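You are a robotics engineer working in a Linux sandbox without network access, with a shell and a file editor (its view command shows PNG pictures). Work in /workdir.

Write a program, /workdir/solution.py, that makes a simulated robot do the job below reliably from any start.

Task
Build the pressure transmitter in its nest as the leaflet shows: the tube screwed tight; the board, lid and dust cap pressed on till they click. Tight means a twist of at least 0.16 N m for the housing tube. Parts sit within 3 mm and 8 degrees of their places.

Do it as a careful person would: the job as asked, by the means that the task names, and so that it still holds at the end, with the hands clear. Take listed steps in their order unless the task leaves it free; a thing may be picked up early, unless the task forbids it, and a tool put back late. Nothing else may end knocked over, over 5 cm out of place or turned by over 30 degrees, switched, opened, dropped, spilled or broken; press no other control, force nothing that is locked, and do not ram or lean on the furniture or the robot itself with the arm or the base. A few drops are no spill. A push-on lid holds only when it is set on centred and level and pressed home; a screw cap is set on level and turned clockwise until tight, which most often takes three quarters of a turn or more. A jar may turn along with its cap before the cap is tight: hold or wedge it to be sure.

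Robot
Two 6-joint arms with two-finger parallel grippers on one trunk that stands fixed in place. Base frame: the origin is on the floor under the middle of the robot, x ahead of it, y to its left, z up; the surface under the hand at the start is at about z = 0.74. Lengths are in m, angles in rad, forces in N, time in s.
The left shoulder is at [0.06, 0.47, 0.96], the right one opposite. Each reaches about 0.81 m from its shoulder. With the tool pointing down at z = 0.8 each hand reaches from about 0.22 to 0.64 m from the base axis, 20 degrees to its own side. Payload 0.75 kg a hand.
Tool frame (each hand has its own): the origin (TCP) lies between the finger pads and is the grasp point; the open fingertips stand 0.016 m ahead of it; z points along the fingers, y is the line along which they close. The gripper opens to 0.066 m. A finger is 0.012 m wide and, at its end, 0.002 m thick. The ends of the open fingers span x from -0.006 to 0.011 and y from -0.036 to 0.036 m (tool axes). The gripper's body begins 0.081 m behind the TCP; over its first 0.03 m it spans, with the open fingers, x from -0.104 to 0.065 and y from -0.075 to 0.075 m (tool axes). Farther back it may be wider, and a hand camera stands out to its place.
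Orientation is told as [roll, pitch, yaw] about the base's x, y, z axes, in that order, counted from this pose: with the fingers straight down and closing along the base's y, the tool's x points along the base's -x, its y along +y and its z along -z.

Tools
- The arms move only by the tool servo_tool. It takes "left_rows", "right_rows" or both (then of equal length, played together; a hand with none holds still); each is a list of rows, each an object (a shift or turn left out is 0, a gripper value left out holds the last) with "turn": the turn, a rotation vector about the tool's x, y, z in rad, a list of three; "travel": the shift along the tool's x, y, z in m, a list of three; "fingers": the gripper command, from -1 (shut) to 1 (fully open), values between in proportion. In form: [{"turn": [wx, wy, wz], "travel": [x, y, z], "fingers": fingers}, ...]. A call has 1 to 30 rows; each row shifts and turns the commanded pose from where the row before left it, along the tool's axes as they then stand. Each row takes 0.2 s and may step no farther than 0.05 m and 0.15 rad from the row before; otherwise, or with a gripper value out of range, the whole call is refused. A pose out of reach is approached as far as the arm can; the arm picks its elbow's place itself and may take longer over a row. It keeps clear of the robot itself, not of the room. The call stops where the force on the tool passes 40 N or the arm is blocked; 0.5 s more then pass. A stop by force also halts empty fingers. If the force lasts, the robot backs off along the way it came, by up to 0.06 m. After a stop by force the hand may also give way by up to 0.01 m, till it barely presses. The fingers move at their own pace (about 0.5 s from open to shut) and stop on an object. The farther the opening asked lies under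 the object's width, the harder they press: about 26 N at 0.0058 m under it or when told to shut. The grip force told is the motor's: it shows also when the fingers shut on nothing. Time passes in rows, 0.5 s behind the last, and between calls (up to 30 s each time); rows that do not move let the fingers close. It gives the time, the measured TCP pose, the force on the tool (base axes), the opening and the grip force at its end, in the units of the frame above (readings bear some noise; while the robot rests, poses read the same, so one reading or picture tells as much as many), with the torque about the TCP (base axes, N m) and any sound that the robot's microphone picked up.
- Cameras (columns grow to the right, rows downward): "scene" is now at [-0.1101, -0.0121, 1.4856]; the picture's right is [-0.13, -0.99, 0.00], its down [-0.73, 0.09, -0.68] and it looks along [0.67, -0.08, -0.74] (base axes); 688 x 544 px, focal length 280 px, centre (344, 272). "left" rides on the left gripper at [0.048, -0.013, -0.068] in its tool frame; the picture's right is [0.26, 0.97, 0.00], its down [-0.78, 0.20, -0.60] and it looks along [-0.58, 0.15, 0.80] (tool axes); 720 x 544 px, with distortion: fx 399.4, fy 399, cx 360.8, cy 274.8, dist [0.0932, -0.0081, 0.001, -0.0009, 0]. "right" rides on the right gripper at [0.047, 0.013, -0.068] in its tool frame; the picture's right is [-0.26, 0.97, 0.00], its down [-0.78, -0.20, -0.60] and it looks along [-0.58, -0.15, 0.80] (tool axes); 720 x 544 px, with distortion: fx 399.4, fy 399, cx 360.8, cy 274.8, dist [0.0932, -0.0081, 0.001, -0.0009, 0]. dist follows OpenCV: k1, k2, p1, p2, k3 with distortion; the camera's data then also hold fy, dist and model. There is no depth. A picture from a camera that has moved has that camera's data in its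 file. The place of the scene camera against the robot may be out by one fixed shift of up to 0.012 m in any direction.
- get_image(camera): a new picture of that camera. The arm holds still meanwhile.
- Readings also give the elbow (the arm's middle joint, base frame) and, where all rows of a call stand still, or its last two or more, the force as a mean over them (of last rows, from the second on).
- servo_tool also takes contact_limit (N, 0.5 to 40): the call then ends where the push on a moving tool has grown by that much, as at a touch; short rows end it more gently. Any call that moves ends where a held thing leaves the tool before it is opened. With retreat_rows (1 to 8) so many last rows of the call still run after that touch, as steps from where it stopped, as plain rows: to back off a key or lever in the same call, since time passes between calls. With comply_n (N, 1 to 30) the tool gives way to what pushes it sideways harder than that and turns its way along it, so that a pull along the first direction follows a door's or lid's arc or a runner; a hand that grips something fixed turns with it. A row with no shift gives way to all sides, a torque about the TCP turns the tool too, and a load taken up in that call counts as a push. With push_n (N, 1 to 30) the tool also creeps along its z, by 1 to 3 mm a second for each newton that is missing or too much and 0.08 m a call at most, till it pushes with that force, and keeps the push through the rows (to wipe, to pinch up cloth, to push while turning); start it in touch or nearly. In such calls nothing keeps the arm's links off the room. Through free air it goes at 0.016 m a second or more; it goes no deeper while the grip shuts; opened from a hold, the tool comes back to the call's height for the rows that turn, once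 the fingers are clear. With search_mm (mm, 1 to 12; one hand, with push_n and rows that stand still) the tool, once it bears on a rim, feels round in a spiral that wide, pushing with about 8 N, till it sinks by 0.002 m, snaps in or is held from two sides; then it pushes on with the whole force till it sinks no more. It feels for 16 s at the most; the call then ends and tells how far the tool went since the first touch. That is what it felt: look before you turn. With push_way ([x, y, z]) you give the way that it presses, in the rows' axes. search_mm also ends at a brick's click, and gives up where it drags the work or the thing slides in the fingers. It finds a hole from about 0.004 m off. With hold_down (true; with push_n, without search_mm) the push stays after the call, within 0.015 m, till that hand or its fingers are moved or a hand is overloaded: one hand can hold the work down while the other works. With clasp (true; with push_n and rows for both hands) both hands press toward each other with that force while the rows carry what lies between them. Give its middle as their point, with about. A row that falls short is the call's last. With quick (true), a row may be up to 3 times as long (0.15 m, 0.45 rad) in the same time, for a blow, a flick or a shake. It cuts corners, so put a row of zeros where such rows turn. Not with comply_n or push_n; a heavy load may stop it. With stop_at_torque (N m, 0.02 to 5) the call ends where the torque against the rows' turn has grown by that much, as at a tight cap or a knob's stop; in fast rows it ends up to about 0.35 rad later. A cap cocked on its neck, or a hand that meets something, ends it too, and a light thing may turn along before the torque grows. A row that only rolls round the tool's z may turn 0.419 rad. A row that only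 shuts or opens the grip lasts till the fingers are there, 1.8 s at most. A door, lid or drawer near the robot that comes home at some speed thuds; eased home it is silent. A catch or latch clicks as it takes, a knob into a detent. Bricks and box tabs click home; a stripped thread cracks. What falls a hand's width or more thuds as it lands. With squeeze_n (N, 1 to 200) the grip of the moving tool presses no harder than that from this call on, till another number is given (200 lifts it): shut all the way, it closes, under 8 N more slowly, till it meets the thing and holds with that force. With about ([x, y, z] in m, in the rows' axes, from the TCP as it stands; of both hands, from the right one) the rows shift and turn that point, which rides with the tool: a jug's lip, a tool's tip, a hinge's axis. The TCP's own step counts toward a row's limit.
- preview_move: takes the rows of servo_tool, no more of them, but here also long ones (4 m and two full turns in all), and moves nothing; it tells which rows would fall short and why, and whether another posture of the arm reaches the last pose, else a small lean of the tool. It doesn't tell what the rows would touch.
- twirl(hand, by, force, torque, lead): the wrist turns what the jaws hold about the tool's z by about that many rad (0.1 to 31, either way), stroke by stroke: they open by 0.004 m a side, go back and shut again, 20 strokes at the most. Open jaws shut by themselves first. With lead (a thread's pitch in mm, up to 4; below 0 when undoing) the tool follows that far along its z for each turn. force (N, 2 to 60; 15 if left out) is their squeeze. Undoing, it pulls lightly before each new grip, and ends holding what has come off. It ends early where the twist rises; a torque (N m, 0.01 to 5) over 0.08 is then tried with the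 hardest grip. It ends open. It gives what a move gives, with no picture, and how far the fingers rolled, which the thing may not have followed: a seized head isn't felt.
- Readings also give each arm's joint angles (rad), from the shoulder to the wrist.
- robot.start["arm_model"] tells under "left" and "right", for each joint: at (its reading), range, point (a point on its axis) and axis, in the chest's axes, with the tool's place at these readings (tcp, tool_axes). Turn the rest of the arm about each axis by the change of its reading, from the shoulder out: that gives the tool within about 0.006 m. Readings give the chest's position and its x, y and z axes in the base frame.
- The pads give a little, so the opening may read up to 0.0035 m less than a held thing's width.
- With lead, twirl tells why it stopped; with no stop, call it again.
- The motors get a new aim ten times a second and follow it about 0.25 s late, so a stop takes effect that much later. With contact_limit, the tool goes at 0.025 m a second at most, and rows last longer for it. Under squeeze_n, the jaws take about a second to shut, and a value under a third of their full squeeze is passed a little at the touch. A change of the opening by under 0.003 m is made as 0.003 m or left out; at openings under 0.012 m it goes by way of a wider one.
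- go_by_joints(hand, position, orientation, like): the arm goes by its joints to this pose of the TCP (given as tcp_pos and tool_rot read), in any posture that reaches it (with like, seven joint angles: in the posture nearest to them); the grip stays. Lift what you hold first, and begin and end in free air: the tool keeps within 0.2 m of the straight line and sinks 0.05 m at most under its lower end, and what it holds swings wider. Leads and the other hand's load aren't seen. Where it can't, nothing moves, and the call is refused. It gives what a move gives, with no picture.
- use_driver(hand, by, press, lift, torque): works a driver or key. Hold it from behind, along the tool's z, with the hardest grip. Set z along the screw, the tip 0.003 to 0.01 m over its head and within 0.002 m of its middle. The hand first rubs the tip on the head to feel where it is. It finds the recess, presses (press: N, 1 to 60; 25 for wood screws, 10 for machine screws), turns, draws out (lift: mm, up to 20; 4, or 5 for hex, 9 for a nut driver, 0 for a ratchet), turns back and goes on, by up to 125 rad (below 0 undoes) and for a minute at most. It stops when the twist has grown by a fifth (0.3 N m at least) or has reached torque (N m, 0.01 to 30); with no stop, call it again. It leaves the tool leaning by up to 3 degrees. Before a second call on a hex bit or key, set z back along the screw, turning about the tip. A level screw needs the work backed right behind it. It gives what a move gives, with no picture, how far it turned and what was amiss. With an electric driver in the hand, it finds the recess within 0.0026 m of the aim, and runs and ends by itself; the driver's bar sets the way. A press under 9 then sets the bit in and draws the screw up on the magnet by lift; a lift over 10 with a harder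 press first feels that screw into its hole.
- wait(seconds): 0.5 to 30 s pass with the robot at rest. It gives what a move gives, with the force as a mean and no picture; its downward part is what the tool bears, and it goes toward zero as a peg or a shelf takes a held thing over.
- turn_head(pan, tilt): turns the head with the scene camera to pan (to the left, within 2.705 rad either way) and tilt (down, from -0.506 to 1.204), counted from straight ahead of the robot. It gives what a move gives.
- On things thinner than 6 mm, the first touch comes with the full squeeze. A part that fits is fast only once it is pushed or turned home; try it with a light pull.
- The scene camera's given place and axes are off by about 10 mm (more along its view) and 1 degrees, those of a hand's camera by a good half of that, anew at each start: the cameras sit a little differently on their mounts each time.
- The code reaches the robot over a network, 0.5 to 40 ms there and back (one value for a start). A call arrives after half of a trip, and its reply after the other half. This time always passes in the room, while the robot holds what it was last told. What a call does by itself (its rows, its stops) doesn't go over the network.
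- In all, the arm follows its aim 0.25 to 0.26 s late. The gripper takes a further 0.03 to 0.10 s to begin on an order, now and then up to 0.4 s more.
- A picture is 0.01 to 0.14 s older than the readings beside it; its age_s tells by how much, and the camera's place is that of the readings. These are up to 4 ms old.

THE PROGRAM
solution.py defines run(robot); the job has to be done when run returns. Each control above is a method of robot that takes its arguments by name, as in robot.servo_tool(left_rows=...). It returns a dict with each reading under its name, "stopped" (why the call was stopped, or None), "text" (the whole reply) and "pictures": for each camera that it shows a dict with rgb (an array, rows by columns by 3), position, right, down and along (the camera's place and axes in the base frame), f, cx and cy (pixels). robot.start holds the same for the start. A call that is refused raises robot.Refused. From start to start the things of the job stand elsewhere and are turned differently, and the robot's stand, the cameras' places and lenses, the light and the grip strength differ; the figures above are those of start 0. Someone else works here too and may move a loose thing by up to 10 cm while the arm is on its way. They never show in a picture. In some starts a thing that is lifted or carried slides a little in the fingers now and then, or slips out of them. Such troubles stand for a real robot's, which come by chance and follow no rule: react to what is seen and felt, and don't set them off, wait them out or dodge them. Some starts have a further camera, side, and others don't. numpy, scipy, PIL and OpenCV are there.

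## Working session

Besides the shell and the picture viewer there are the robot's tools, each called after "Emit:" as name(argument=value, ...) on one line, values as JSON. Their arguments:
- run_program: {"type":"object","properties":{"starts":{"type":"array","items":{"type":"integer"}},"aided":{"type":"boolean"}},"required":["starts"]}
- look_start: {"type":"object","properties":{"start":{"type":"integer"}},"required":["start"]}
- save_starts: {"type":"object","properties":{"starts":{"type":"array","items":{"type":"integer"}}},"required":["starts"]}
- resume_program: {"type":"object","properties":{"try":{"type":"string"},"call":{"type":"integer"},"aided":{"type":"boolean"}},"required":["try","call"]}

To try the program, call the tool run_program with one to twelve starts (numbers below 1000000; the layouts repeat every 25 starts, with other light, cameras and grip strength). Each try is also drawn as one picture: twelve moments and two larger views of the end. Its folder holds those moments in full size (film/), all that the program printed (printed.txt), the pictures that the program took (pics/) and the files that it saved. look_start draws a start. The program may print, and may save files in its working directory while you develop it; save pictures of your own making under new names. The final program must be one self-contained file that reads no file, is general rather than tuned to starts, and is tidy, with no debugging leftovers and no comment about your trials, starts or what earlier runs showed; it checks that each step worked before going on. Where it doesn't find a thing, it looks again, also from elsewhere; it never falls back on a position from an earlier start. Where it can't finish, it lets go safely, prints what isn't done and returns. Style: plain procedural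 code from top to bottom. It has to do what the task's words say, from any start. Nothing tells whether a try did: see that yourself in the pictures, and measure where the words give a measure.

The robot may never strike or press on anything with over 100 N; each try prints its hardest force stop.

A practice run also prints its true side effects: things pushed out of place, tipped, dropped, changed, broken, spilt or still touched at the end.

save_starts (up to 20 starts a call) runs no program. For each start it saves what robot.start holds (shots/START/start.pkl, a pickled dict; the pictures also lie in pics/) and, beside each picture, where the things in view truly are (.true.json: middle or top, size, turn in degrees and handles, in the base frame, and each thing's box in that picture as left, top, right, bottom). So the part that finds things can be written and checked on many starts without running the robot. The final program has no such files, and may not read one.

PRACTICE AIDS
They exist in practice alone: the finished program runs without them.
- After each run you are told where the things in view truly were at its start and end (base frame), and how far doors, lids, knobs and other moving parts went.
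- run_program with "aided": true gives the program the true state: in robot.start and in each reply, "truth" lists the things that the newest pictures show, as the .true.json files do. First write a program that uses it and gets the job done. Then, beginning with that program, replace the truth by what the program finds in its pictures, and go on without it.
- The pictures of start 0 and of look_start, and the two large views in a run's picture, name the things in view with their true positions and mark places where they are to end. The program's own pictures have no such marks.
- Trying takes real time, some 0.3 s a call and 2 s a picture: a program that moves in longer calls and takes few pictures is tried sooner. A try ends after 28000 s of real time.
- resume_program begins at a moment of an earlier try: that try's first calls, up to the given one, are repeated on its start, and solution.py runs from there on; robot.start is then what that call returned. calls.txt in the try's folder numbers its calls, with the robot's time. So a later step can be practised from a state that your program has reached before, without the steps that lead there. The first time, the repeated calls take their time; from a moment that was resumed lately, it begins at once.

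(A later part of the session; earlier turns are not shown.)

```bash
cd /workdir; cat src/35_room.py src/70_plan.py src/80_handle.py src/90_run.py
```

```text
# ---------------------------------------------------------------- keeping clear
# The room is a map of heights over the bench.

CELL, MAP_CORNER, MAP_SIZE = 2 * MM, np.array([0.0, -0.8]), (500, 800)
CLUTTER = 0.065


def along_edges(solid, gap):
    return np.vstack([np.linspace(a, b, int(np.linalg.norm(b - a) / gap) + 2) for a, b in solid.ends])


FINGER_POINTS = along_edges(SHAPES["finger"], 9 * MM)
BODY_POINTS = along_edges(shape(block((-30, 36), (-75, 75), (-110, -81)), block((-105, -55), (-22, 22), (-135, -88)),
                                block((36, 66), (-26, 26), (-95, -64)), block((-35, 35), (-35, 35), (-230, -110))),
                          25 * MM)


def disc_of(radius, cell=CELL):
    return cv2.getStructuringElement(cv2.MORPH_ELLIPSE, (2 * int(round(radius / cell)) + 1,) * 2)


def finger_poses(tool, width):
    return [tool @ frame(np.diag([1.0, side, 1.0]), (0, side * width / 2, 0)) for side in (-1, 1)]


def finger_points(*widths):
    return np.vstack([apply(pose, FINGER_POINTS) for width in widths for pose in finger_poses(np.eye(4), width)])


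def hand_points(width):
    return np.vstack([finger_points(width), BODY_POINTS])


def raise_map(heights, corners):
    patch = cv2.convexHull(np.rint((corners[:, :2] - MAP_CORNER) / CELL).astype(np.int32)[:, ::-1].copy())
    inside = cv2.fillConvexPoly(np.zeros(MAP_SIZE, np.uint8), patch, 1) > 0
    heights[inside] = np.maximum(heights[inside], corners[:, 2].max() - BENCH)


def height_map(skip=(), beside=None, floor=0.0):
    """The heights of the furniture, of the things but those skipped, and of the arm that another moves beside."""
    heights = np.maximum(state.furniture, floor)
    for name, pose in state.things.items():
        for solid in SHAPES[name].solids if name not in skip else ():
            raise_map(heights, apply(pose, solid))
    if beside:
        tool = tool_pose(beside)
        arm = [end + block((-1, 1), (-1, 1), (0, 10)) * 0.05 for end in (SHOULDER[beside], apply(tool, [0, 0, -0.2]))]
        raise_map(heights, np.vstack(arm))
        raise_map(heights, apply(tool, hand_points(OPEN)))
    return heights


def headroom(heights, poses, points, margin):
    """How far these points of the tool stay above what lies within a margin beside them, for each pose."""
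    heights = cv2.dilate(heights, disc_of(margin))
    places = points @ np.swapaxes(poses[..., :3, :3], -1, -2) + poses[..., None, :3, 3]
    cells = np.clip(np.rint((places[..., :2] - MAP_CORNER) / CELL).astype(int), 0, np.array(MAP_SIZE) - 1)
    return (places[..., 2] - BENCH - heights[cells[..., 0], cells[..., 1]]).min(-1)


def moving_points(hand):
    points = hand_points(opening(hand))
    if hand in state.held:
        name, in_tool = state.held[hand]
        points = np.vstack([points, apply(in_tool, SHAPES[name].corners)])
    return points


def raised(hand, pose, lift):
    """A pose that is lifted, and drawn in a little so that it stays in reach."""
    out = bearing(hand, pose[:3, 3])
    return shift(-0.3 * lift * np.cos(out), -0.3 * lift * np.sin(out), lift) @ pose


def travel(hand, goal, floor=CLUTTER):
    """Goes to a pose over everything in the way. The way is lifted at both ends as far as is needed."""
    heights, points = height_map(beside=OTHER[hand], floor=floor), moving_points(hand)
    start, best = tool_pose(hand), None
    for lifts in sorted(itertools.product((0, 0.015, 0.03, 0.05, 0.08, 0.12, 0.17), repeat=2), key=sum):
        ends = [motor_joints(hand, raised(hand, pose, lift)) for pose, lift in zip((start, goal), lifts)]
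        way = np.array([chain(hand, true_joints(hand, joints))[0] for joints in np.linspace(*ends, 16)])
        room = headroom(heights, way, points, 12 * MM).min()
        if (np.array(ends)[:, 2] > LOWEST[2] - 0.15).all() and (best is None or room > best[0] + MM):
            best = room, ends
        if room > 8 * MM:
            break
    if best is None or best[0] < 0:
        return False
    return follow(hand, best[1] + [motor_joints(hand, goal)], learn=False)


def parking(hand):
    return slanted(-0.15 * SIDE[hand], 0, (0.3, 0.45 * SIDE[hand], 1.0))


def park(*hands):
    for hand in hands:
        if np.linalg.norm(tool_pose(hand)[:3, 3] - parking(hand)[:3, 3]) > 0.03:
            travel(hand, parking(hand))

# ---------------------------------------------------------------- choosing grips

def part(base, rise, entry, height, width, squeeze=200, fit=None):
    return SimpleNamespace(base=base, rise=rise * MM, entry=entry * MM, height=height * MM, width=width * MM,
                           squeeze=squeeze, fit=None if fit is None else fit * MM)


# In the leaflet's order. Each part sits on its base, its origin this much higher (rise); it is clear of the base when
# lifted by its entry. It is gripped at a height, across a width. A push fit meets its base so far above its seat.
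PARTS = {
    "port": part("nest", rise=10.7, entry=25, height=31, width=41),
    "gasket": part("port", rise=43.9, entry=8, height=4.2, width=22, squeeze=3),
    "cell": part("port", rise=46, entry=6, height=8, width=26),
    "carrier": part("cell", rise=8, entry=6, height=7, width=32),
    "board": part("carrier", rise=11, entry=14, height=31, width=1.6, fit=2),
    "tube": part("port", rise=34, entry=70, height=62, width=40),
    "lid": part("tube", rise=73, entry=7, height=12.5, width=40, fit=2),
    "cap": part("lid", rise=16.2, entry=12.5, height=10, width=17.5, fit=2),
}
PINCH = np.array([3.5, 0, 14]) * MM
GAP = 11 * MM


def seat_of(name):
    """Where a part belongs: upright on the axis of its base, and turned like the nest (the board like its carrier)."""
    base = state.things[PARTS[name].base]
    place = apply(base, [0, 0, PARTS[name].rise + PARTS[name].entry / 2]) - UP * PARTS[name].entry / 2
    yaw = yaw_of(state.things["nest"])
    if name == "board":
        yaw += wrap(yaw_of(base) - yaw, np.pi)
    return shift(*place) @ spin(yaw)


def turns_of(name):
    """The turns about its axis with which a part may be seated."""
    return np.arange(0, 360, {"board": 360}.get(name, PERIOD.get(name, 15))) * DEG


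def grips_of(name):
    """The tool poses, in the part's frame, in which the fingers can hold it."""
    step, first = {"board": (180, 0), "port": (30, 0)}.get(name, (15, 0))
    return np.array([slanted(azimuth * DEG, slant * DEG, (0, 0, PARTS[name].height)) @ shift(*-PINCH)
                     for azimuth in range(first, 360, step) for slant in range(-180, 180, 6)])


def width_of(name, grip):
    across = SHAPES[name].corners @ grip[:3, 1]
    return PARTS[name].width if name != "port" else np.ptp(across) - 0.4 * MM


def strain(hand, poses):
    """How awkward tool poses are for an arm; without bounds if it cannot take them and lift from them."""
    joints = solve_joints(hand, poses) - state.errors[hand][:6]
    spare = np.minimum(joints - LOWEST, HIGHEST - joints)
    slant = np.arccos(np.clip(-poses[..., 2, 2], -1, 1))
    cost = ((slant / 0.5) ** 2 + (joints[..., 3] / 0.9) ** 2 + (joints[..., 5] / 1.5) ** 2
            + (np.maximum(0.3 - spare, 0) ** 2).sum(-1) * 20)
    fits = (spare > 0.04).all(-1) & reachable(hand, shift(z=0.04) @ poses) & (slant < 70 * DEG)
    return np.where(fits, cost, np.inf)


def grip_costs(hand, name, pose, grips, skip=()):
    """What each grip costs on a part in this pose: the arm's strain, and the lack of room for the hand."""
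    poses = pose @ grips
    cost = strain(hand, poses) + np.where(np.abs(poses[..., 2, 1]) < 0.12, 0, np.inf)
    able = np.isfinite(cost)
    if able.any():
        width = PARTS[name].width + 6 * MM * (name == "port" and lean_of(pose.reshape(-1, 4, 4)[0]) > 0.5)
        heights, fingers = height_map((name, *skip)), finger_points(width, width + GAP)
        near, far = (headroom(heights, poses[able], fingers, margin) for margin in (2 * MM, 6 * MM))
        body = headroom(heights, poses[able], BODY_POINTS, 8 * MM)
        own = np.broadcast_to(body_clear(name, grips), cost.shape)[able]
        cost[able] += np.where((near > 0.3 * MM) & (body > 5 * MM) & own, 0, np.inf) + 1.5 * (far < 0)
    return cost


def body_clear(name, grips):
    """Whether the gripper's body stays clear of the part that it holds."""
    return np.array([apply(inverse(grip), SHAPES[name].corners)[:, 2].min() > -0.058 for grip in grips])


def plan_move(name, start, goals, hands=HANDS):
    """The cheapest way to take a part from a pose to one of the goals: (cost, hand, grip, goal)."""
    grips, best = grips_of(name), (np.inf, None, None, None)
    for hand in hands:
        costs = grip_costs(hand, name, start, grips)
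        able = np.isfinite(costs)
        if able.any():
            costs = costs[able] + 1.3 * grip_costs(hand, name, goals[:, None], grips[able])
            goal, grip = np.unravel_index(costs.argmin(), costs.shape)
            if costs[goal, grip] < best[0]:
                best = costs[goal, grip], hand, grips[able][grip], goals[goal]
    return best


def seats_of(name):
    return np.array([seat_of(name) @ spin(angle) for angle in turns_of(name)])

# ---------------------------------------------------------------- picking up and setting down

def nearest_turn(name, goal, pose):
    """The goal, turned about its axis as near to a pose as the part's symmetry allows."""
    turned = change_of(inverse(goal) @ pose)[5]
    return goal @ spin(turned - (wrap(turned, PERIOD[name] * DEG) if name in PERIOD else 0))


def resight(view, name):
    """Measures a resting part again from close by. Tells whether it is still there."""
    if name in state.on_holder:
        holder = unknown("holder", state.things["holder"], (3, 3, 2, 0.4, 0.4, 2))
        fit([view], [holder], screens=things_but("holder"))
        if holder.support < 0.5:
            return False
        state.things["holder"] = holder.pose
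        for rider in state.on_holder:
            state.things[rider] = holder.pose @ ON_HOLDER[rider]
        body = measured([view], name, state.things[name], (0.7, 0.7, 0.3, 1, 1, 1.5), (4, 3, 2, 2))
    else:
        pose = aligned(view, name, state.things[name], (0,), 16, things_but(name))[1]
        body = measured([view], name, pose, (3, 3, 1.2, 0.7, 0.7, 4 * (name in PERIOD or lean_of(pose) > 0.1) + 0.01))
    if body.support < 0.45 or body.count < 30:
        return False
    state.things[name] = body.pose
    return True


def holding(hand):
    name, in_tool = state.held[hand]
    return abs(opening(hand) - state.gripped[hand]) < max(2.5 * MM, 0.2 * state.gripped[hand])


def pick(hand, name, grip):
    """Takes a part with a grip and lifts it. Tells whether it is in the fingers."""
    def above(room):
        tool = state.things[name] @ grip
        top = apply(state.things[name], SHAPES[name].corners)[:, 2].max()
        return shift(z=top + room - apply(tool, PINCH)[2]) @ tool

    width = width_of(name, grip)
    park(OTHER[hand])
    set_fingers(hand, min(OPEN, width + 0.036))
    if not travel(hand, above(0.045)):
        raise Stuck(f"there is no free way to the {name}")
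    for room in (0.045, 0.012):
        if room < 0.02:
            heights = height_map((name,))
            wide = headroom(heights, above(room), finger_points(opening(hand)), 5 * MM) > 4 * MM
            set_fingers(hand, opening(hand) if wide else width + GAP)
            glide(hand, above(room), 0.01)
        if not resight(look(hand), name):
            return False
    set_fingers(hand, width + GAP)
    settle(hand, above(0.012), PINCH, 0.6 * MM)
    goal = state.things[name] @ grip
    if not (glide(hand, shift(z=2 * MM) @ goal, 0.008) and settle(hand, goal, PINCH, 0.5 * MM)):
        return False
    set_fingers(hand, 0, PARTS[name].squeeze)
    tool = tool_pose(hand)
    in_tool = inverse(tool) @ state.things[name]
    if not -4.5 * MM < opening(hand) - width < 2 * MM:
        set_fingers(hand, width + GAP)
        glide(hand, above(0.03), 0.01)
        return False
    in_tool[1, 3] -= apply(in_tool, [0, 0, PARTS[name].height])[1]
    state.held[hand], state.gripped[hand] = (name, in_tool), opening(hand)
    del state.things[name]
    state.on_holder.discard(name)
    glide(hand, shift(z=0.02) @ tool, 0.005)
    return holding(hand)


def watch(worker, point):
    """Brings the other hand's camera to where it sees a point past the working hand."""
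    hand, tool = OTHER[worker], tool_pose(worker)
    fingers = finger_poses(tool, opening(worker))
    points = point + block((-1, 1), (-1, 1), (-1, 0.3)) * 8 * MM
    across = np.arctan2(tool[1, 0], tool[0, 0]) - bearing(hand, point)

    def sees(pose):
        eye = (pose @ state.mount[hand])[:3, 3]
        screens = [("finger", finger) for finger in fingers] + things_but("nest", *state.built)
        return np.any([hidden(name, place, eye, points) for name, place in screens], 0).mean() < 0.2

    set_fingers(hand, OPEN)
    swivel = np.clip(wrap(across, np.pi) / DEG, -15, 15)
    return (go_to_see(hand, point, 0.08, 32, swivel, floor=0.03, sees=sees)
            or go_to_see(hand, point, 0.08, 32, swivel, floor=0.03))


def fit_stack(views, body):
    """Fits a part together with the nest and the parts in it, which tie the cameras to each other."""
    shown = [name for name in state.built if name != body.name]
    stack = [unknown(name, state.things[name], (0.25, 0.25, 0.2, 0.2, 0.2, 1)) for name in shown]
    stack.append(unknown("nest", state.things["nest"], FIXED))
    around = things_but("nest", body.name, *shown)
    cameras = fit(views, stack, (6, 4, 3), around + [(body.name, body.pose)], (0.8, 0.25))
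    views = [SimpleNamespace(**{**vars(view), "pose": camera.pose}) for view, camera in zip(views, cameras)]
    body = sought(views, body, things_but(body.name))
    fit(views, [body] + stack, (3, 2, 2), around, (0.4, 0.12))
    for member in stack[:-1]:
        state.things[member.name] = member.pose
    return body


def gauge(hand):
    """Measures the held part against the stack with both cameras, and notes how it sits in the fingers."""
    name, in_tool = state.held[hand]
    views = [look(hand), look(OTHER[hand])]
    tool = views[0].tool
    body = fit_stack(views, unknown(name, tool @ in_tool, (1.5, 0.5, 2, 1, 4, 1), tool @ shift(*PINCH)))
    if body.support > 0.45:
        state.held[hand] = name, inverse(tool) @ body.pose
    return body.support > 0.45


def held_pose(hand):
    return tool_pose(hand) @ state.held[hand][1]


def tool_for(hand, pose):
    """The tool pose that brings the held part to a pose."""
    name, in_tool = state.held[hand]
    return nearest_turn(name, pose, held_pose(hand)) @ inverse(in_tool)


def lower(hand, goal, point, step=1.5 * MM):
    """Lowers the tool along the upright through a goal till it is there or rests on something.

    Returns how far above the goal it has stopped.
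    """
    left = -miss_of(hand, goal, point)[2]
    while left > 0.3 * MM:
        lag_change = state.lag_change[hand].copy()
        wanted = min(step, max(left, MM))
        moved = inch(hand, shift(z=left - wanted) @ goal, point)
        before, left = left, -miss_of(hand, goal, point)[2]
        if not moved or before - left < 0.3 * wanted:
            state.lag_change[hand] = lag_change
            break
    return left


def let_go(hand, lift):
    name, _ = state.held[hand]
    state.things[name] = held_pose(hand)
    del state.held[hand]
    set_fingers(hand, min(OPEN, opening(hand) + GAP))
    glide(hand, shift(z=lift) @ tool_pose(hand), 0.008)


def line_up(hand, goal, clearance):
    """Holds the part this far above its seat, correcting by the cameras till it hangs straight over it."""
    name = state.held[hand][0]
    for _ in range(4):
        foot = state.held[hand][1][:3, 3]
        settle(hand, tool_for(hand, shift(z=clearance) @ goal(name)), foot)
        if not (holding(hand) and gauge(hand)):
            return False
        miss = miss_of(hand, tool_for(hand, shift(z=clearance) @ goal(name)), state.held[hand][1][:3, 3])
        if np.linalg.norm(miss[:2]) < 0.4 * MM and np.linalg.norm(miss[3:]) < 1.2 * DEG:
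            break
    return True

# ---------------------------------------------------------------- the job

def begin(robot):
    """Clears the scene camera's view, finds the nest and calibrates both arms on it."""
    vars(state).update(
        robot=robot, reply=robot.start, clicks=0, on_holder=set(ON_HOLDER), things={}, built=[], held={}, gripped={}, aim={}, seat={}, sightings=[],
        scene_shift=np.zeros(3), errors={hand: np.zeros(18) for hand in HANDS},
        lag_change={hand: np.zeros((2, 6)) for hand in HANDS},
        mount={hand: inverse(read_pose(robot.start, hand)) @ view_of(robot.start["pictures"][hand]).pose
               for hand in HANDS})
    for hand in HANDS:
        state.aim[hand] = read_joints(hand)
        swing(hand, parking(hand))
    for pan, tilt in ((0, 0.95), (0.25, 0.85), (-0.25, 0.85)):
        robot.turn_head(pan=pan, tilt=tilt)
        view = survey()
        score, rough = spot_in_scene(view, "nest", [0])[0]
        if score > 0.5:
            break
    else:
        raise Stuck("the nest was not found")
    state.things["nest"] = rough @ spin(np.pi * (np.sin(yaw_of(rough)) > 0))
    map_furniture(view)
    for hand in HANDS:
        calibrate(hand)
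    refine_calibration()
    state.scene_shift = (state.things["nest"] - rough)[:3, 3] * [1, 1, 0]
    map_furniture(survey())
```

```bash
cd /workdir; cat src/40_vision.py src/45_colour.py
```

```text
# ---------------------------------------------------------------- fitting shapes to pictures

def project(view, points):
    """The pixels of points that are given in the camera's frame."""
    depth = np.maximum(points[..., 2], MM)
    x, y = np.clip(points[..., 0] / depth, -2, 2), np.clip(points[..., 1] / depth, -2, 2)
    k1, k2, p1, p2, _ = view.dist
    r = x * x + y * y
    scale = 1 + k1 * r + k2 * r * r
    return np.stack([x * scale + 2 * p1 * x * y + p2 * (r + 2 * x * x),
                     y * scale + p1 * (r + 2 * y * y) + 2 * p2 * x * y], -1) * view.focal + view.centre


def pixels_of(view, points):
    return project(view, apply(inverse(view.pose), points))


def in_picture(view, pixels):
    return ((pixels > 5) & (pixels < np.array(view.rgb.shape[1::-1]) - 6)).all(1)


def on_plane(view, pixels, height):
    """Where the rays through these pixels meet a level plane."""
    flat = ((np.array(pixels, float) - view.centre) / view.focal).reshape(-1, 1, 2)
    flat = cv2.undistortPoints(flat, np.eye(3), view.dist)[:, 0]
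    rays = np.c_[flat, np.ones(len(flat))] @ view.pose[:3, :3].T
    return view.pose[:3, 3] + rays * ((height - view.pose[2, 3]) / np.minimum(rays[:, 2:], -0.02))


def view_of(picture):
    left, _, right = np.linalg.svd(np.c_[picture["right"], picture["down"], picture["along"]])
    image = cv2.GaussianBlur(picture["rgb"].astype(np.float32), (0, 0), 0.7)
    soft = cv2.GaussianBlur(image, (0, 0), 1.0)
    return SimpleNamespace(rgb=picture["rgb"], image=image, pose=frame(left @ right, picture["position"]),
                           slopes=(cv2.Sobel(soft, -1, 1, 0) / 8, cv2.Sobel(soft, -1, 0, 1) / 8),
                           focal=np.array([picture["f"], picture.get("fy", picture["f"])]),
                           centre=np.array([picture["cx"], picture["cy"]]),
                           dist=np.array(picture.get("dist", np.zeros(5)), float), fingers=[])


def camera_pose(hand, joints, errors=None):
    errors = state.errors[hand] if errors is None else errors
    return chain(hand, true_joints(hand, joints, errors))[0] @ state.mount[hand] @ nudge(errors[12:])


def look(hand):
    """A picture of a hand's camera, with its calibrated pose and the fingers that may be in its way."""
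    view = view_of(state.robot.get_image(camera=hand)["pictures"][hand])
    view.hand, view.width = hand, opening(hand)
    view.joints = solve_joints(hand, view.pose @ inverse(state.mount[hand]))
    view.tool = chain(hand, true_joints(hand, view.joints))[0]
    view.pose = camera_pose(hand, view.joints)
    view.fingers = finger_poses(view.tool, view.width) + finger_poses(tool_pose(OTHER[hand]), opening(OTHER[hand]))
    return view


def hidden(name, pose, eye, points, margin=0.0):
    """Which points a shape hides from an eye."""
    solid, back = SHAPES[name], inverse(pose)
    eye, rays = apply(back, eye), apply(back, points) - apply(back, eye)
    length = np.linalg.norm(rays, axis=1)
    covered = np.zeros(len(points), bool)
    near = np.linalg.norm(np.cross(rays, solid.middle - eye), axis=1) < (solid.radius + margin) * length
    for planes in solid.planes if near.any() else ():
        rate = rays[near] @ planes[:, :3].T
        crossing = -(planes[:, :3] @ eye + planes[:, 3] - margin + 2e-5) / np.where(np.abs(rate) < 1e-12, 1e-12, rate)
        enter, leave = np.where(rate < 0, crossing, -9).max(1), np.where(rate >= 0, crossing, 9).min(1)
        covered[near] |= (enter < leave) & (leave > 0) & (enter < 1 - 0.2 * MM / length[near])
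    return covered


def outline(view, name, pose, others=(), gap=3.0):
    """Points along the edges of a shape that a camera can see, and the edges' directions."""
    solid, eye = SHAPES[name], view.pose[:3, 3]
    facing = solid.faces[..., :3] @ apply(inverse(pose), eye) + solid.faces[..., 3] > 0
    ends = apply(pose, solid.ends[(facing[:, 0] != facing[:, 1]) | (solid.sharp & facing.any(1))])
    seen = apply(inverse(view.pose), ends)
    length = np.linalg.norm(np.diff(project(view, seen), axis=1)[:, 0], axis=1) * (seen[..., 2].min(1) > 0.015)
    total = np.cumsum(length)
    along = np.arange(gap / 2, length.sum() - 1e-6, gap)
    edge = np.searchsorted(total, along)
    ways = ends[edge, 1] - ends[edge, 0]
    points = ends[edge, 1] - ways * ((total[edge] - along) / length[edge])[:, None]
    keep = in_picture(view, pixels_of(view, points))
    screens = [(name, pose, 0)] + [(n, p, 0) for n, p in others] + [("finger", p, 0.5 * MM) for p in view.fingers]
    for screen, place, margin in screens:
        keep[keep] = ~hidden(screen, place, eye, points[keep], margin)
    return points[keep], ways[keep] / np.linalg.norm(ways[keep], axis=1)[:, None]


def edge_pixels(view, points, ways):
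    """The pixels of edge points and the directions across the edges."""
    pixels = pixels_of(view, points)
    along = pixels_of(view, points + 0.1 * MM * ways) - pixels
    along /= np.linalg.norm(along, axis=1)[:, None] + 1e-12
    return pixels, np.c_[-along[:, 1], along[:, 0]]


def snap(view, pixels, across, reach):
    """How far from each pixel the best edge of the picture lies, and how clear it is (0 to 1)."""
    steps = np.arange(-reach - 1, reach + 1.01, 0.5)
    colours = 0
    for aside in (-1.3, 0, 1.3):
        grid = (pixels + aside * across[:, ::-1] * [1, -1])[:, None] + across[:, None] * steps[:, None]
        colours = colours + cv2.remap(view.image, grid.astype(np.float32), None, cv2.INTER_CUBIC,
                                      borderMode=cv2.BORDER_REPLICATE) / 3
    slope = np.linalg.norm(colours[:, 2:] - colours[:, :-2], axis=2)
    before, here, after = slope[:, :-2], slope[:, 1:-1], slope[:, 2:]
    merit = np.sqrt(here) * np.exp(-0.8 * (steps[2:-2] / reach) ** 2) * ((here >= before) & (here > after))
    best = np.arange(len(pixels)), merit.argmax(1)
    a, b, c = before[best], here[best], after[best]
    clear = np.clip((b - 3) / 6, 0, 1) * (merit[best] > 0)
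    return np.where(clear > 0, steps[2:-2][best[1]] + 0.25 * (a - c) / np.minimum(a - 2 * b + c, -1e-6), 0), clear


def edge_strength(gx, gy, across):
    """How well the picture's slopes tell of an edge that runs the expected way (0 to 1)."""
    right = np.linalg.norm(gx * across[..., :1] + gy * across[..., 1:], axis=-1)
    wrong = np.linalg.norm(gx * across[..., 1:] - gy * across[..., :1], axis=-1)
    return np.maximum(right - 1.5 * wrong, 0) / (right + 4)


def best_shift(view, pixels, across, reach, step=2):
    """The shift in the picture that lays these edges best on its own, and how well (0 to 1)."""
    if len(pixels) < 10:
        return np.zeros(2), 0.0
    steps = np.arange(-(reach // step), reach // step + 1) * step
    shifts = np.stack(np.meshgrid(steps, steps), -1).reshape(-1, 1, 2)
    at = np.clip(np.rint(pixels).astype(int) + shifts, 0, np.array(view.rgb.shape[1::-1]) - 1)
    scores = edge_strength(*(slope[at[..., 1], at[..., 0]] for slope in view.slopes), across).mean(1)
    return shifts[scores.argmax(), 0], scores.max()


def aligned(view, name, pose, turns=(-6, -3, 0, 3, 6), reach=12, others=()):
    """Turns and shifts a resting thing till its edges lie best on those of the picture. Returns (score, pose)."""
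    middle, found = apply(pose, SHAPES[name].middle), []
    for angle in turns:
        turned = shift(*middle) @ spin(angle * DEG) @ shift(*-middle) @ pose
        pixel_shift, score = best_shift(view, *edge_pixels(view, *outline(view, name, turned, others, 5)), reach)
        found.append((score, shift(*(on_plane(view, [pixels_of(view, middle) + pixel_shift], middle[2])[0] - middle))
                      @ turned))
    return max(found, key=lambda pair: pair[0])


def unknown(name, pose, spread, axes=None):
    """A pose to be fitted. The spread (3 mm, 3 degrees) tells how far it may be off along and about the axes."""
    if axes is None:
        axes = frame(place=apply(pose, SHAPES[name].middle))
    return SimpleNamespace(name=name, start=pose, pose=pose, axes=axes, change=np.zeros(6),
                           spread=np.array(spread, float) * np.repeat([MM, DEG], 3))


def displace(body, change):
    body.change, body.pose = change, body.axes @ nudge(change) @ inverse(body.axes) @ body.start


def edge_rates(view, points, across, axes):
    """How fast edge points cross their edges in the picture as they move along and about the axes."""
    here = pixels_of(view, points)
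    rate = np.stack([((pixels_of(view, points + 1e-6 * e) - here) * across).sum(1) * 1e6 for e in np.eye(3)], 1)
    return np.c_[rate @ axes[:3, :3], np.cross(points - axes[:3, 3], rate) @ axes[:3, :3]]


def fit(views, bodies, reaches=(8, 5, 3, 2, 2), screens=(), camera_spread=(0.5, 0.15)):
    """Fits bodies and cameras together to the edges in the pictures.

    Each body gets its pose, the count of its edge points in view, the share of them that was found (support) and
    the covariance of its change. Returns the cameras with theirs.
    """
    cameras = [unknown(None, v.pose, np.repeat(camera_spread, 3), v.pose) for v in views]
    views = [SimpleNamespace(**vars(v)) for v in views]
    every = cameras + bodies
    slots = [slice(6 * i, 6 * i + 6) for i in range(len(every))]
    for reach in reaches:
        prior = np.concatenate([u.spread for u in every]) ** -2
        normal, pull = np.diag(prior), -prior * np.concatenate([u.change for u in every])
        for body in bodies:
            body.count, body.support = 0, 0.0
        for (view, camera, own), (body, slot) in itertools.product(zip(views, cameras, slots),
                                                                   zip(bodies, slots[len(views):])):
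            view.pose = camera.pose
            others = [(b.name, b.pose) for b in bodies if b is not body] + list(screens)
            points, ways = outline(view, body.name, body.pose, others)
            if len(points) == 0:
                continue
            pixels, across = edge_pixels(view, points, ways)
            offset, clear = snap(view, pixels, across, reach)
            rates = np.zeros((len(points), len(prior)))
            rates[:, own] = -edge_rates(view, points, across, camera.axes)
            rates[:, slot] = edge_rates(view, points, across, body.axes)
            weight = clear / (1 + (offset / (0.2 * reach + 0.1)) ** 2) / 2
            normal += rates.T @ (rates * weight[:, None])
            pull += rates.T @ (weight * offset)
            body.count += len(points)
            body.support += np.sum((clear > 0.1) & (np.abs(offset) < 1.0))
        covariance = np.linalg.inv(normal)
        step = covariance @ pull
        for u, slot in zip(every, slots):
            displace(u, u.change + step[slot])
            u.covariance = covariance[slot, slot]
    for body in bodies:
        body.support /= max(body.count, 1)
    return cameras



def likely_changes(views, body, screens, scale, count):
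    """Draws many changes of a body's pose, and gives those that lay its edges best on the pictures' own."""
    steps, rates, profiles = np.arange(-60, 61), [np.zeros((1, 6))], [np.zeros((1, 121))]
    for view in views:
        points, ways = outline(view, body.name, body.pose, screens, 6)
        if len(points):
            pixels, across = edge_pixels(view, points, ways)
            grid = (pixels[:, None] + across[:, None] * steps[:, None]).astype(np.float32)
            profiles.append(edge_strength(*(cv2.remap(s, grid, None, cv2.INTER_LINEAR) for s in view.slopes),
                                          across[:, None]))
            rates.append(edge_rates(view, points, across, body.axes))
    rates, profiles = np.vstack(rates), np.vstack(profiles)
    draws = np.random.default_rng(0).normal(size=(5000, 6)) * scale
    offsets = (draws * body.spread) @ rates.T
    scores = profiles[np.arange(len(rates)), np.clip(np.rint(offsets).astype(int), -60, 60) + 60].mean(1)
    best = []
    for _ in range(count):
        best.append(scores.argmax())
        scores[np.abs(offsets - offsets[best[-1]]).mean(1) < 2.5] = -1
    return body.change + draws[best] * body.spread


def sought(views, body, screens):
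    """The body, fitted from the best of several starts within its spread."""
    tries = []
    for change in likely_changes(views, body, screens, 1.0, 4):
        one = SimpleNamespace(**vars(body))
        displace(one, change)
        displace(one, likely_changes(views, one, screens, 0.25, 1)[0])
        fit(views, [one], (4, 3, 2, 2), screens, (0.2, 0.05))
        tries.append(one)
    return max(tries, key=lambda one: one.support - 0.004 * np.sum((one.change / one.spread) ** 2))

# ---------------------------------------------------------------- spotting things by their colour

COLOUR = {"nest": "blue or steel", "holder": "white or green", "tube": "steel", "port": "steel", "lid": "black",
          "cell": "white", "carrier": "orange", "cap": "red", "gasket": "green", "board": "green"}
# The turn about its axis after which a thing looks the same (0 for a round one), in degrees.
PERIOD = {"nest": 180, "holder": 360, "port": 60, "carrier": 180, "board": 180}
# The leans at which a thing can rest on the bench, in degrees, the likeliest first.
RESTS = {"nest": [0], "holder": [0], "port": [0, 90], "gasket": [0], "cell": [0], "carrier": [0], "board": [90],
         "tube": [90, 0, 180], "lid": [0], "cap": [0]}


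def colour_masks(view):
    """Where each colour is seen. Colours are judged against the green mat, which takes the light's tint out."""
    image = view.image + 4
    greenish = (image[..., 1] > 1.15 * image[..., 0]) & (image[..., 1] > 1.05 * image[..., 2]) & (image[..., 1] > 50)
    logs = np.log(image / (np.median(image[greenish], 0) if greenish.any() else 128))
    red, blue, light = logs[..., 0] - logs[..., 1], logs[..., 2] - logs[..., 1], logs.mean(2)
    grey = (red > 0.16) & (red < 0.7) & (blue < 0.4)
    masks = {"mat": (np.abs(red) < 0.16) & (np.abs(blue) < 0.16) & (light > -0.9) & (light < 0.4),
             "steel": grey * np.where(light > -1.1, 1, 0.5), "black": (light < -0.9) & (red < 0.8) & (red > -0.1),
             "white": grey * np.clip((light + 0.3) / 0.5, 0, 1), "blue": (blue > 0.4) & (red < 0.2),
             "orange": (red > 0.7) & (blue < -0.3 * red), "red": (red > 0.8) & (blue >= -0.3 * red),
             "green": (red < 0.1) & (blue < -0.14) & (light < -0.2)}
    return {name: mask.astype(np.float32) for name, mask in masks.items()}


def resting(name, lean, yaw, place):
    """The pose of a thing that lies on the bench with its middle over a place."""
    pose = spin(yaw) @ frame(turn([lean * DEG, 0, 0] if name == "board" else [0, lean * DEG, 0]))
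    lowest = apply(pose, SHAPES[name].corners)[:, 2].min()
    return shift(*(place[:2] - apply(pose, SHAPES[name].middle)[:2]), BENCH - lowest) @ pose


def middle_of(name, pose=None):
    return apply(state.things[name] if pose is None else pose, SHAPES[name].middle)


def shadow(view, name, pose, corner, cell, size, height):
    """What a thing covers of a level plane, as the camera sees it."""
    eye, mask = view.pose[:3, 3], np.zeros(size, np.uint8)
    for solid in SHAPES[name].solids:
        rays = apply(pose, solid) - eye
        cells = (eye[:2] + rays[:, :2] * (height - eye[2]) / np.minimum(rays[:, 2:], -5 * MM) - corner) / cell
        cv2.fillConvexPoly(mask, cv2.convexHull(np.rint(cells[:, ::-1] * 8).astype(np.int32)), 1, shift=3)
    return mask


def from_above(view, images, corner, cell, size, height):
    """Lays pictures out on a level plane."""
    grid = np.moveaxis(np.indices(size), 0, -1) * cell + corner
    pixels = pixels_of(view, np.dstack([grid, np.full(size, height)])).astype(np.float32)
    return [cv2.remap(image, pixels, None, cv2.INTER_LINEAR) for image in images]


def spot(view, name, centre, reach, cell, leans, peaks=1):
    """Scores each way that a thing can rest at each place around a centre, by its colour and the mat around it.

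    Returns (score, pose) pairs, the best first.
    """
    if not hasattr(view, "masks"):
        view.masks = colour_masks(view)
    height, rim = BENCH + 0.012, 1.8 * SHAPES[name].radius + 10 * MM
    size, corner = tuple((2 * (np.array(reach) + rim) / cell).astype(int)), centre[:2] - reach - rim
    own = np.max([view.masks[colour] for colour in COLOUR[name].split(" or ")], 0)
    own, mat, seen = from_above(view, [own, view.masks["mat"], getattr(view, "bench", np.ones_like(own))],
                                corner, cell, size, height)
    for other, pose in [item for item in state.things.items() if item[0] != name] + [("finger", p) for p in view.fingers]:
        seen *= 1 - cv2.dilate(shadow(view, other, pose, corner, cell, size, height), disc_of(2 * cell, cell))
    found, side = [], int(2 * rim / cell)
    for lean in leans:
        period = PERIOD.get(name, 0) if lean % 180 == 0 else 360
        for yaw in np.arange(0, period or 1, 15) * DEG:
            pose = resting(name, lean, yaw, centre)
            inside = shadow(view, name, pose, centre[:2] - rim, cell, (side, side), height)
            around = cv2.dilate(inside, disc_of(5 * MM + 2 * cell, cell)) - cv2.dilate(inside, disc_of(cell, cell))
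            within, beside = (lambda image, t=t: cv2.matchTemplate(image, t / np.float32(t.sum()), cv2.TM_CCORR)
                              for t in (inside, around))
            scores = (within(own * seen) / np.maximum(within(seen), 0.7)
                      - 0.5 * beside((own + 1 - mat) * seen) / np.maximum(beside(seen), 0.7))
            for _ in range(peaks):
                peak = np.unravel_index(scores.argmax(), scores.shape)
                found.append((scores[peak], shift(*(np.array(peak) * cell - reach)) @ pose))
                cv2.circle(scores, (int(peak[1]), int(peak[0])), int(0.03 / cell), -9, -1)
    return sorted(found, key=lambda pair: -pair[0])


def survey():
    """A picture of the scene camera. Its bench mask leaves out the robot and what stands around the mat."""
    view = view_of(state.robot.get_image(camera="scene")["pictures"]["scene"])
    view.pose = shift(*state.scene_shift) @ view.pose
    view.masks = colour_masks(view)
    scale = view.focal[0] / 0.95
    other = cv2.medianBlur((view.masks["mat"] == 0).astype(np.uint8), 5)
    labels = cv2.connectedComponents(cv2.morphologyEx(other, cv2.MORPH_OPEN, disc_of(0.04 * scale, 1)))[1]
    large = np.bincount(labels.ravel()) > (0.25 * scale) ** 2
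    view.bench = 1 - cv2.dilate(((labels > 0) & large[labels]).astype(np.float32), disc_of(0.006 * scale, 1))
    return view


def map_furniture(view):
    """All that hides the far part of the mat counts as standing there; from its foot it rises like the leaflet."""
    free = from_above(view, [view.bench], MAP_CORNER, CELL, MAP_SIZE, BENCH)[0] > 0.5
    free[:int(0.55 / CELL)] = True
    depth = cv2.distanceTransform((~free).astype(np.uint8), cv2.DIST_L2, 5) * CELL
    state.furniture = np.where(free, 0, np.minimum(0.08 + 2.7 * depth, 0.28)).astype(np.float32)


def spot_in_scene(view, name, leans):
    return spot(view, name, np.array([0.47, 0, 0]), np.array([0.29, 0.62]), 3 * MM, leans, 3)


def aimed(hand, point, distance, slant, swivel, roll):
    """The tool pose from which a hand's camera has a point in its middle, this far beyond the fingers."""
    tool = slanted(bearing(hand, point) + swivel * DEG, slant * DEG) @ spin(roll * DEG)
    tool[:3, 3] = point - tool[:3, :3] @ apply(state.mount[hand], [0, 0, 0.084 + distance])
    return tool


def go_to_see(hand, point, distance, slant, swivel=0, roll=0, floor=0.0, sees=None):
    """Goes to the safe viewpoint that is nearest to the wished one (and that passes a test, if one is given)."""
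    changes = sorted(itertools.product((0, 0.025, 0.05, 0.09, 0.14), (0, -10, 10, -20, 20, 30),
                                       (0, -15, 15, -30, 30, -50, 50)),
                     key=lambda c: c[0] / 0.025 + abs(c[1]) / 9 + abs(c[2]) / 16)
    poses = np.array([aimed(hand, point, distance + d, slant + s, swivel + w, roll) for d, s, w in changes])
    heights = height_map(beside=OTHER[hand], floor=floor)
    safe = reachable(hand, poses) & (headroom(heights, poses, moving_points(hand), 15 * MM) > 12 * MM)
    for pose in itertools.islice(filter(sees or (lambda _: True), poses[safe]), 3):
        if travel(hand, pose):
            return True
    return False
```

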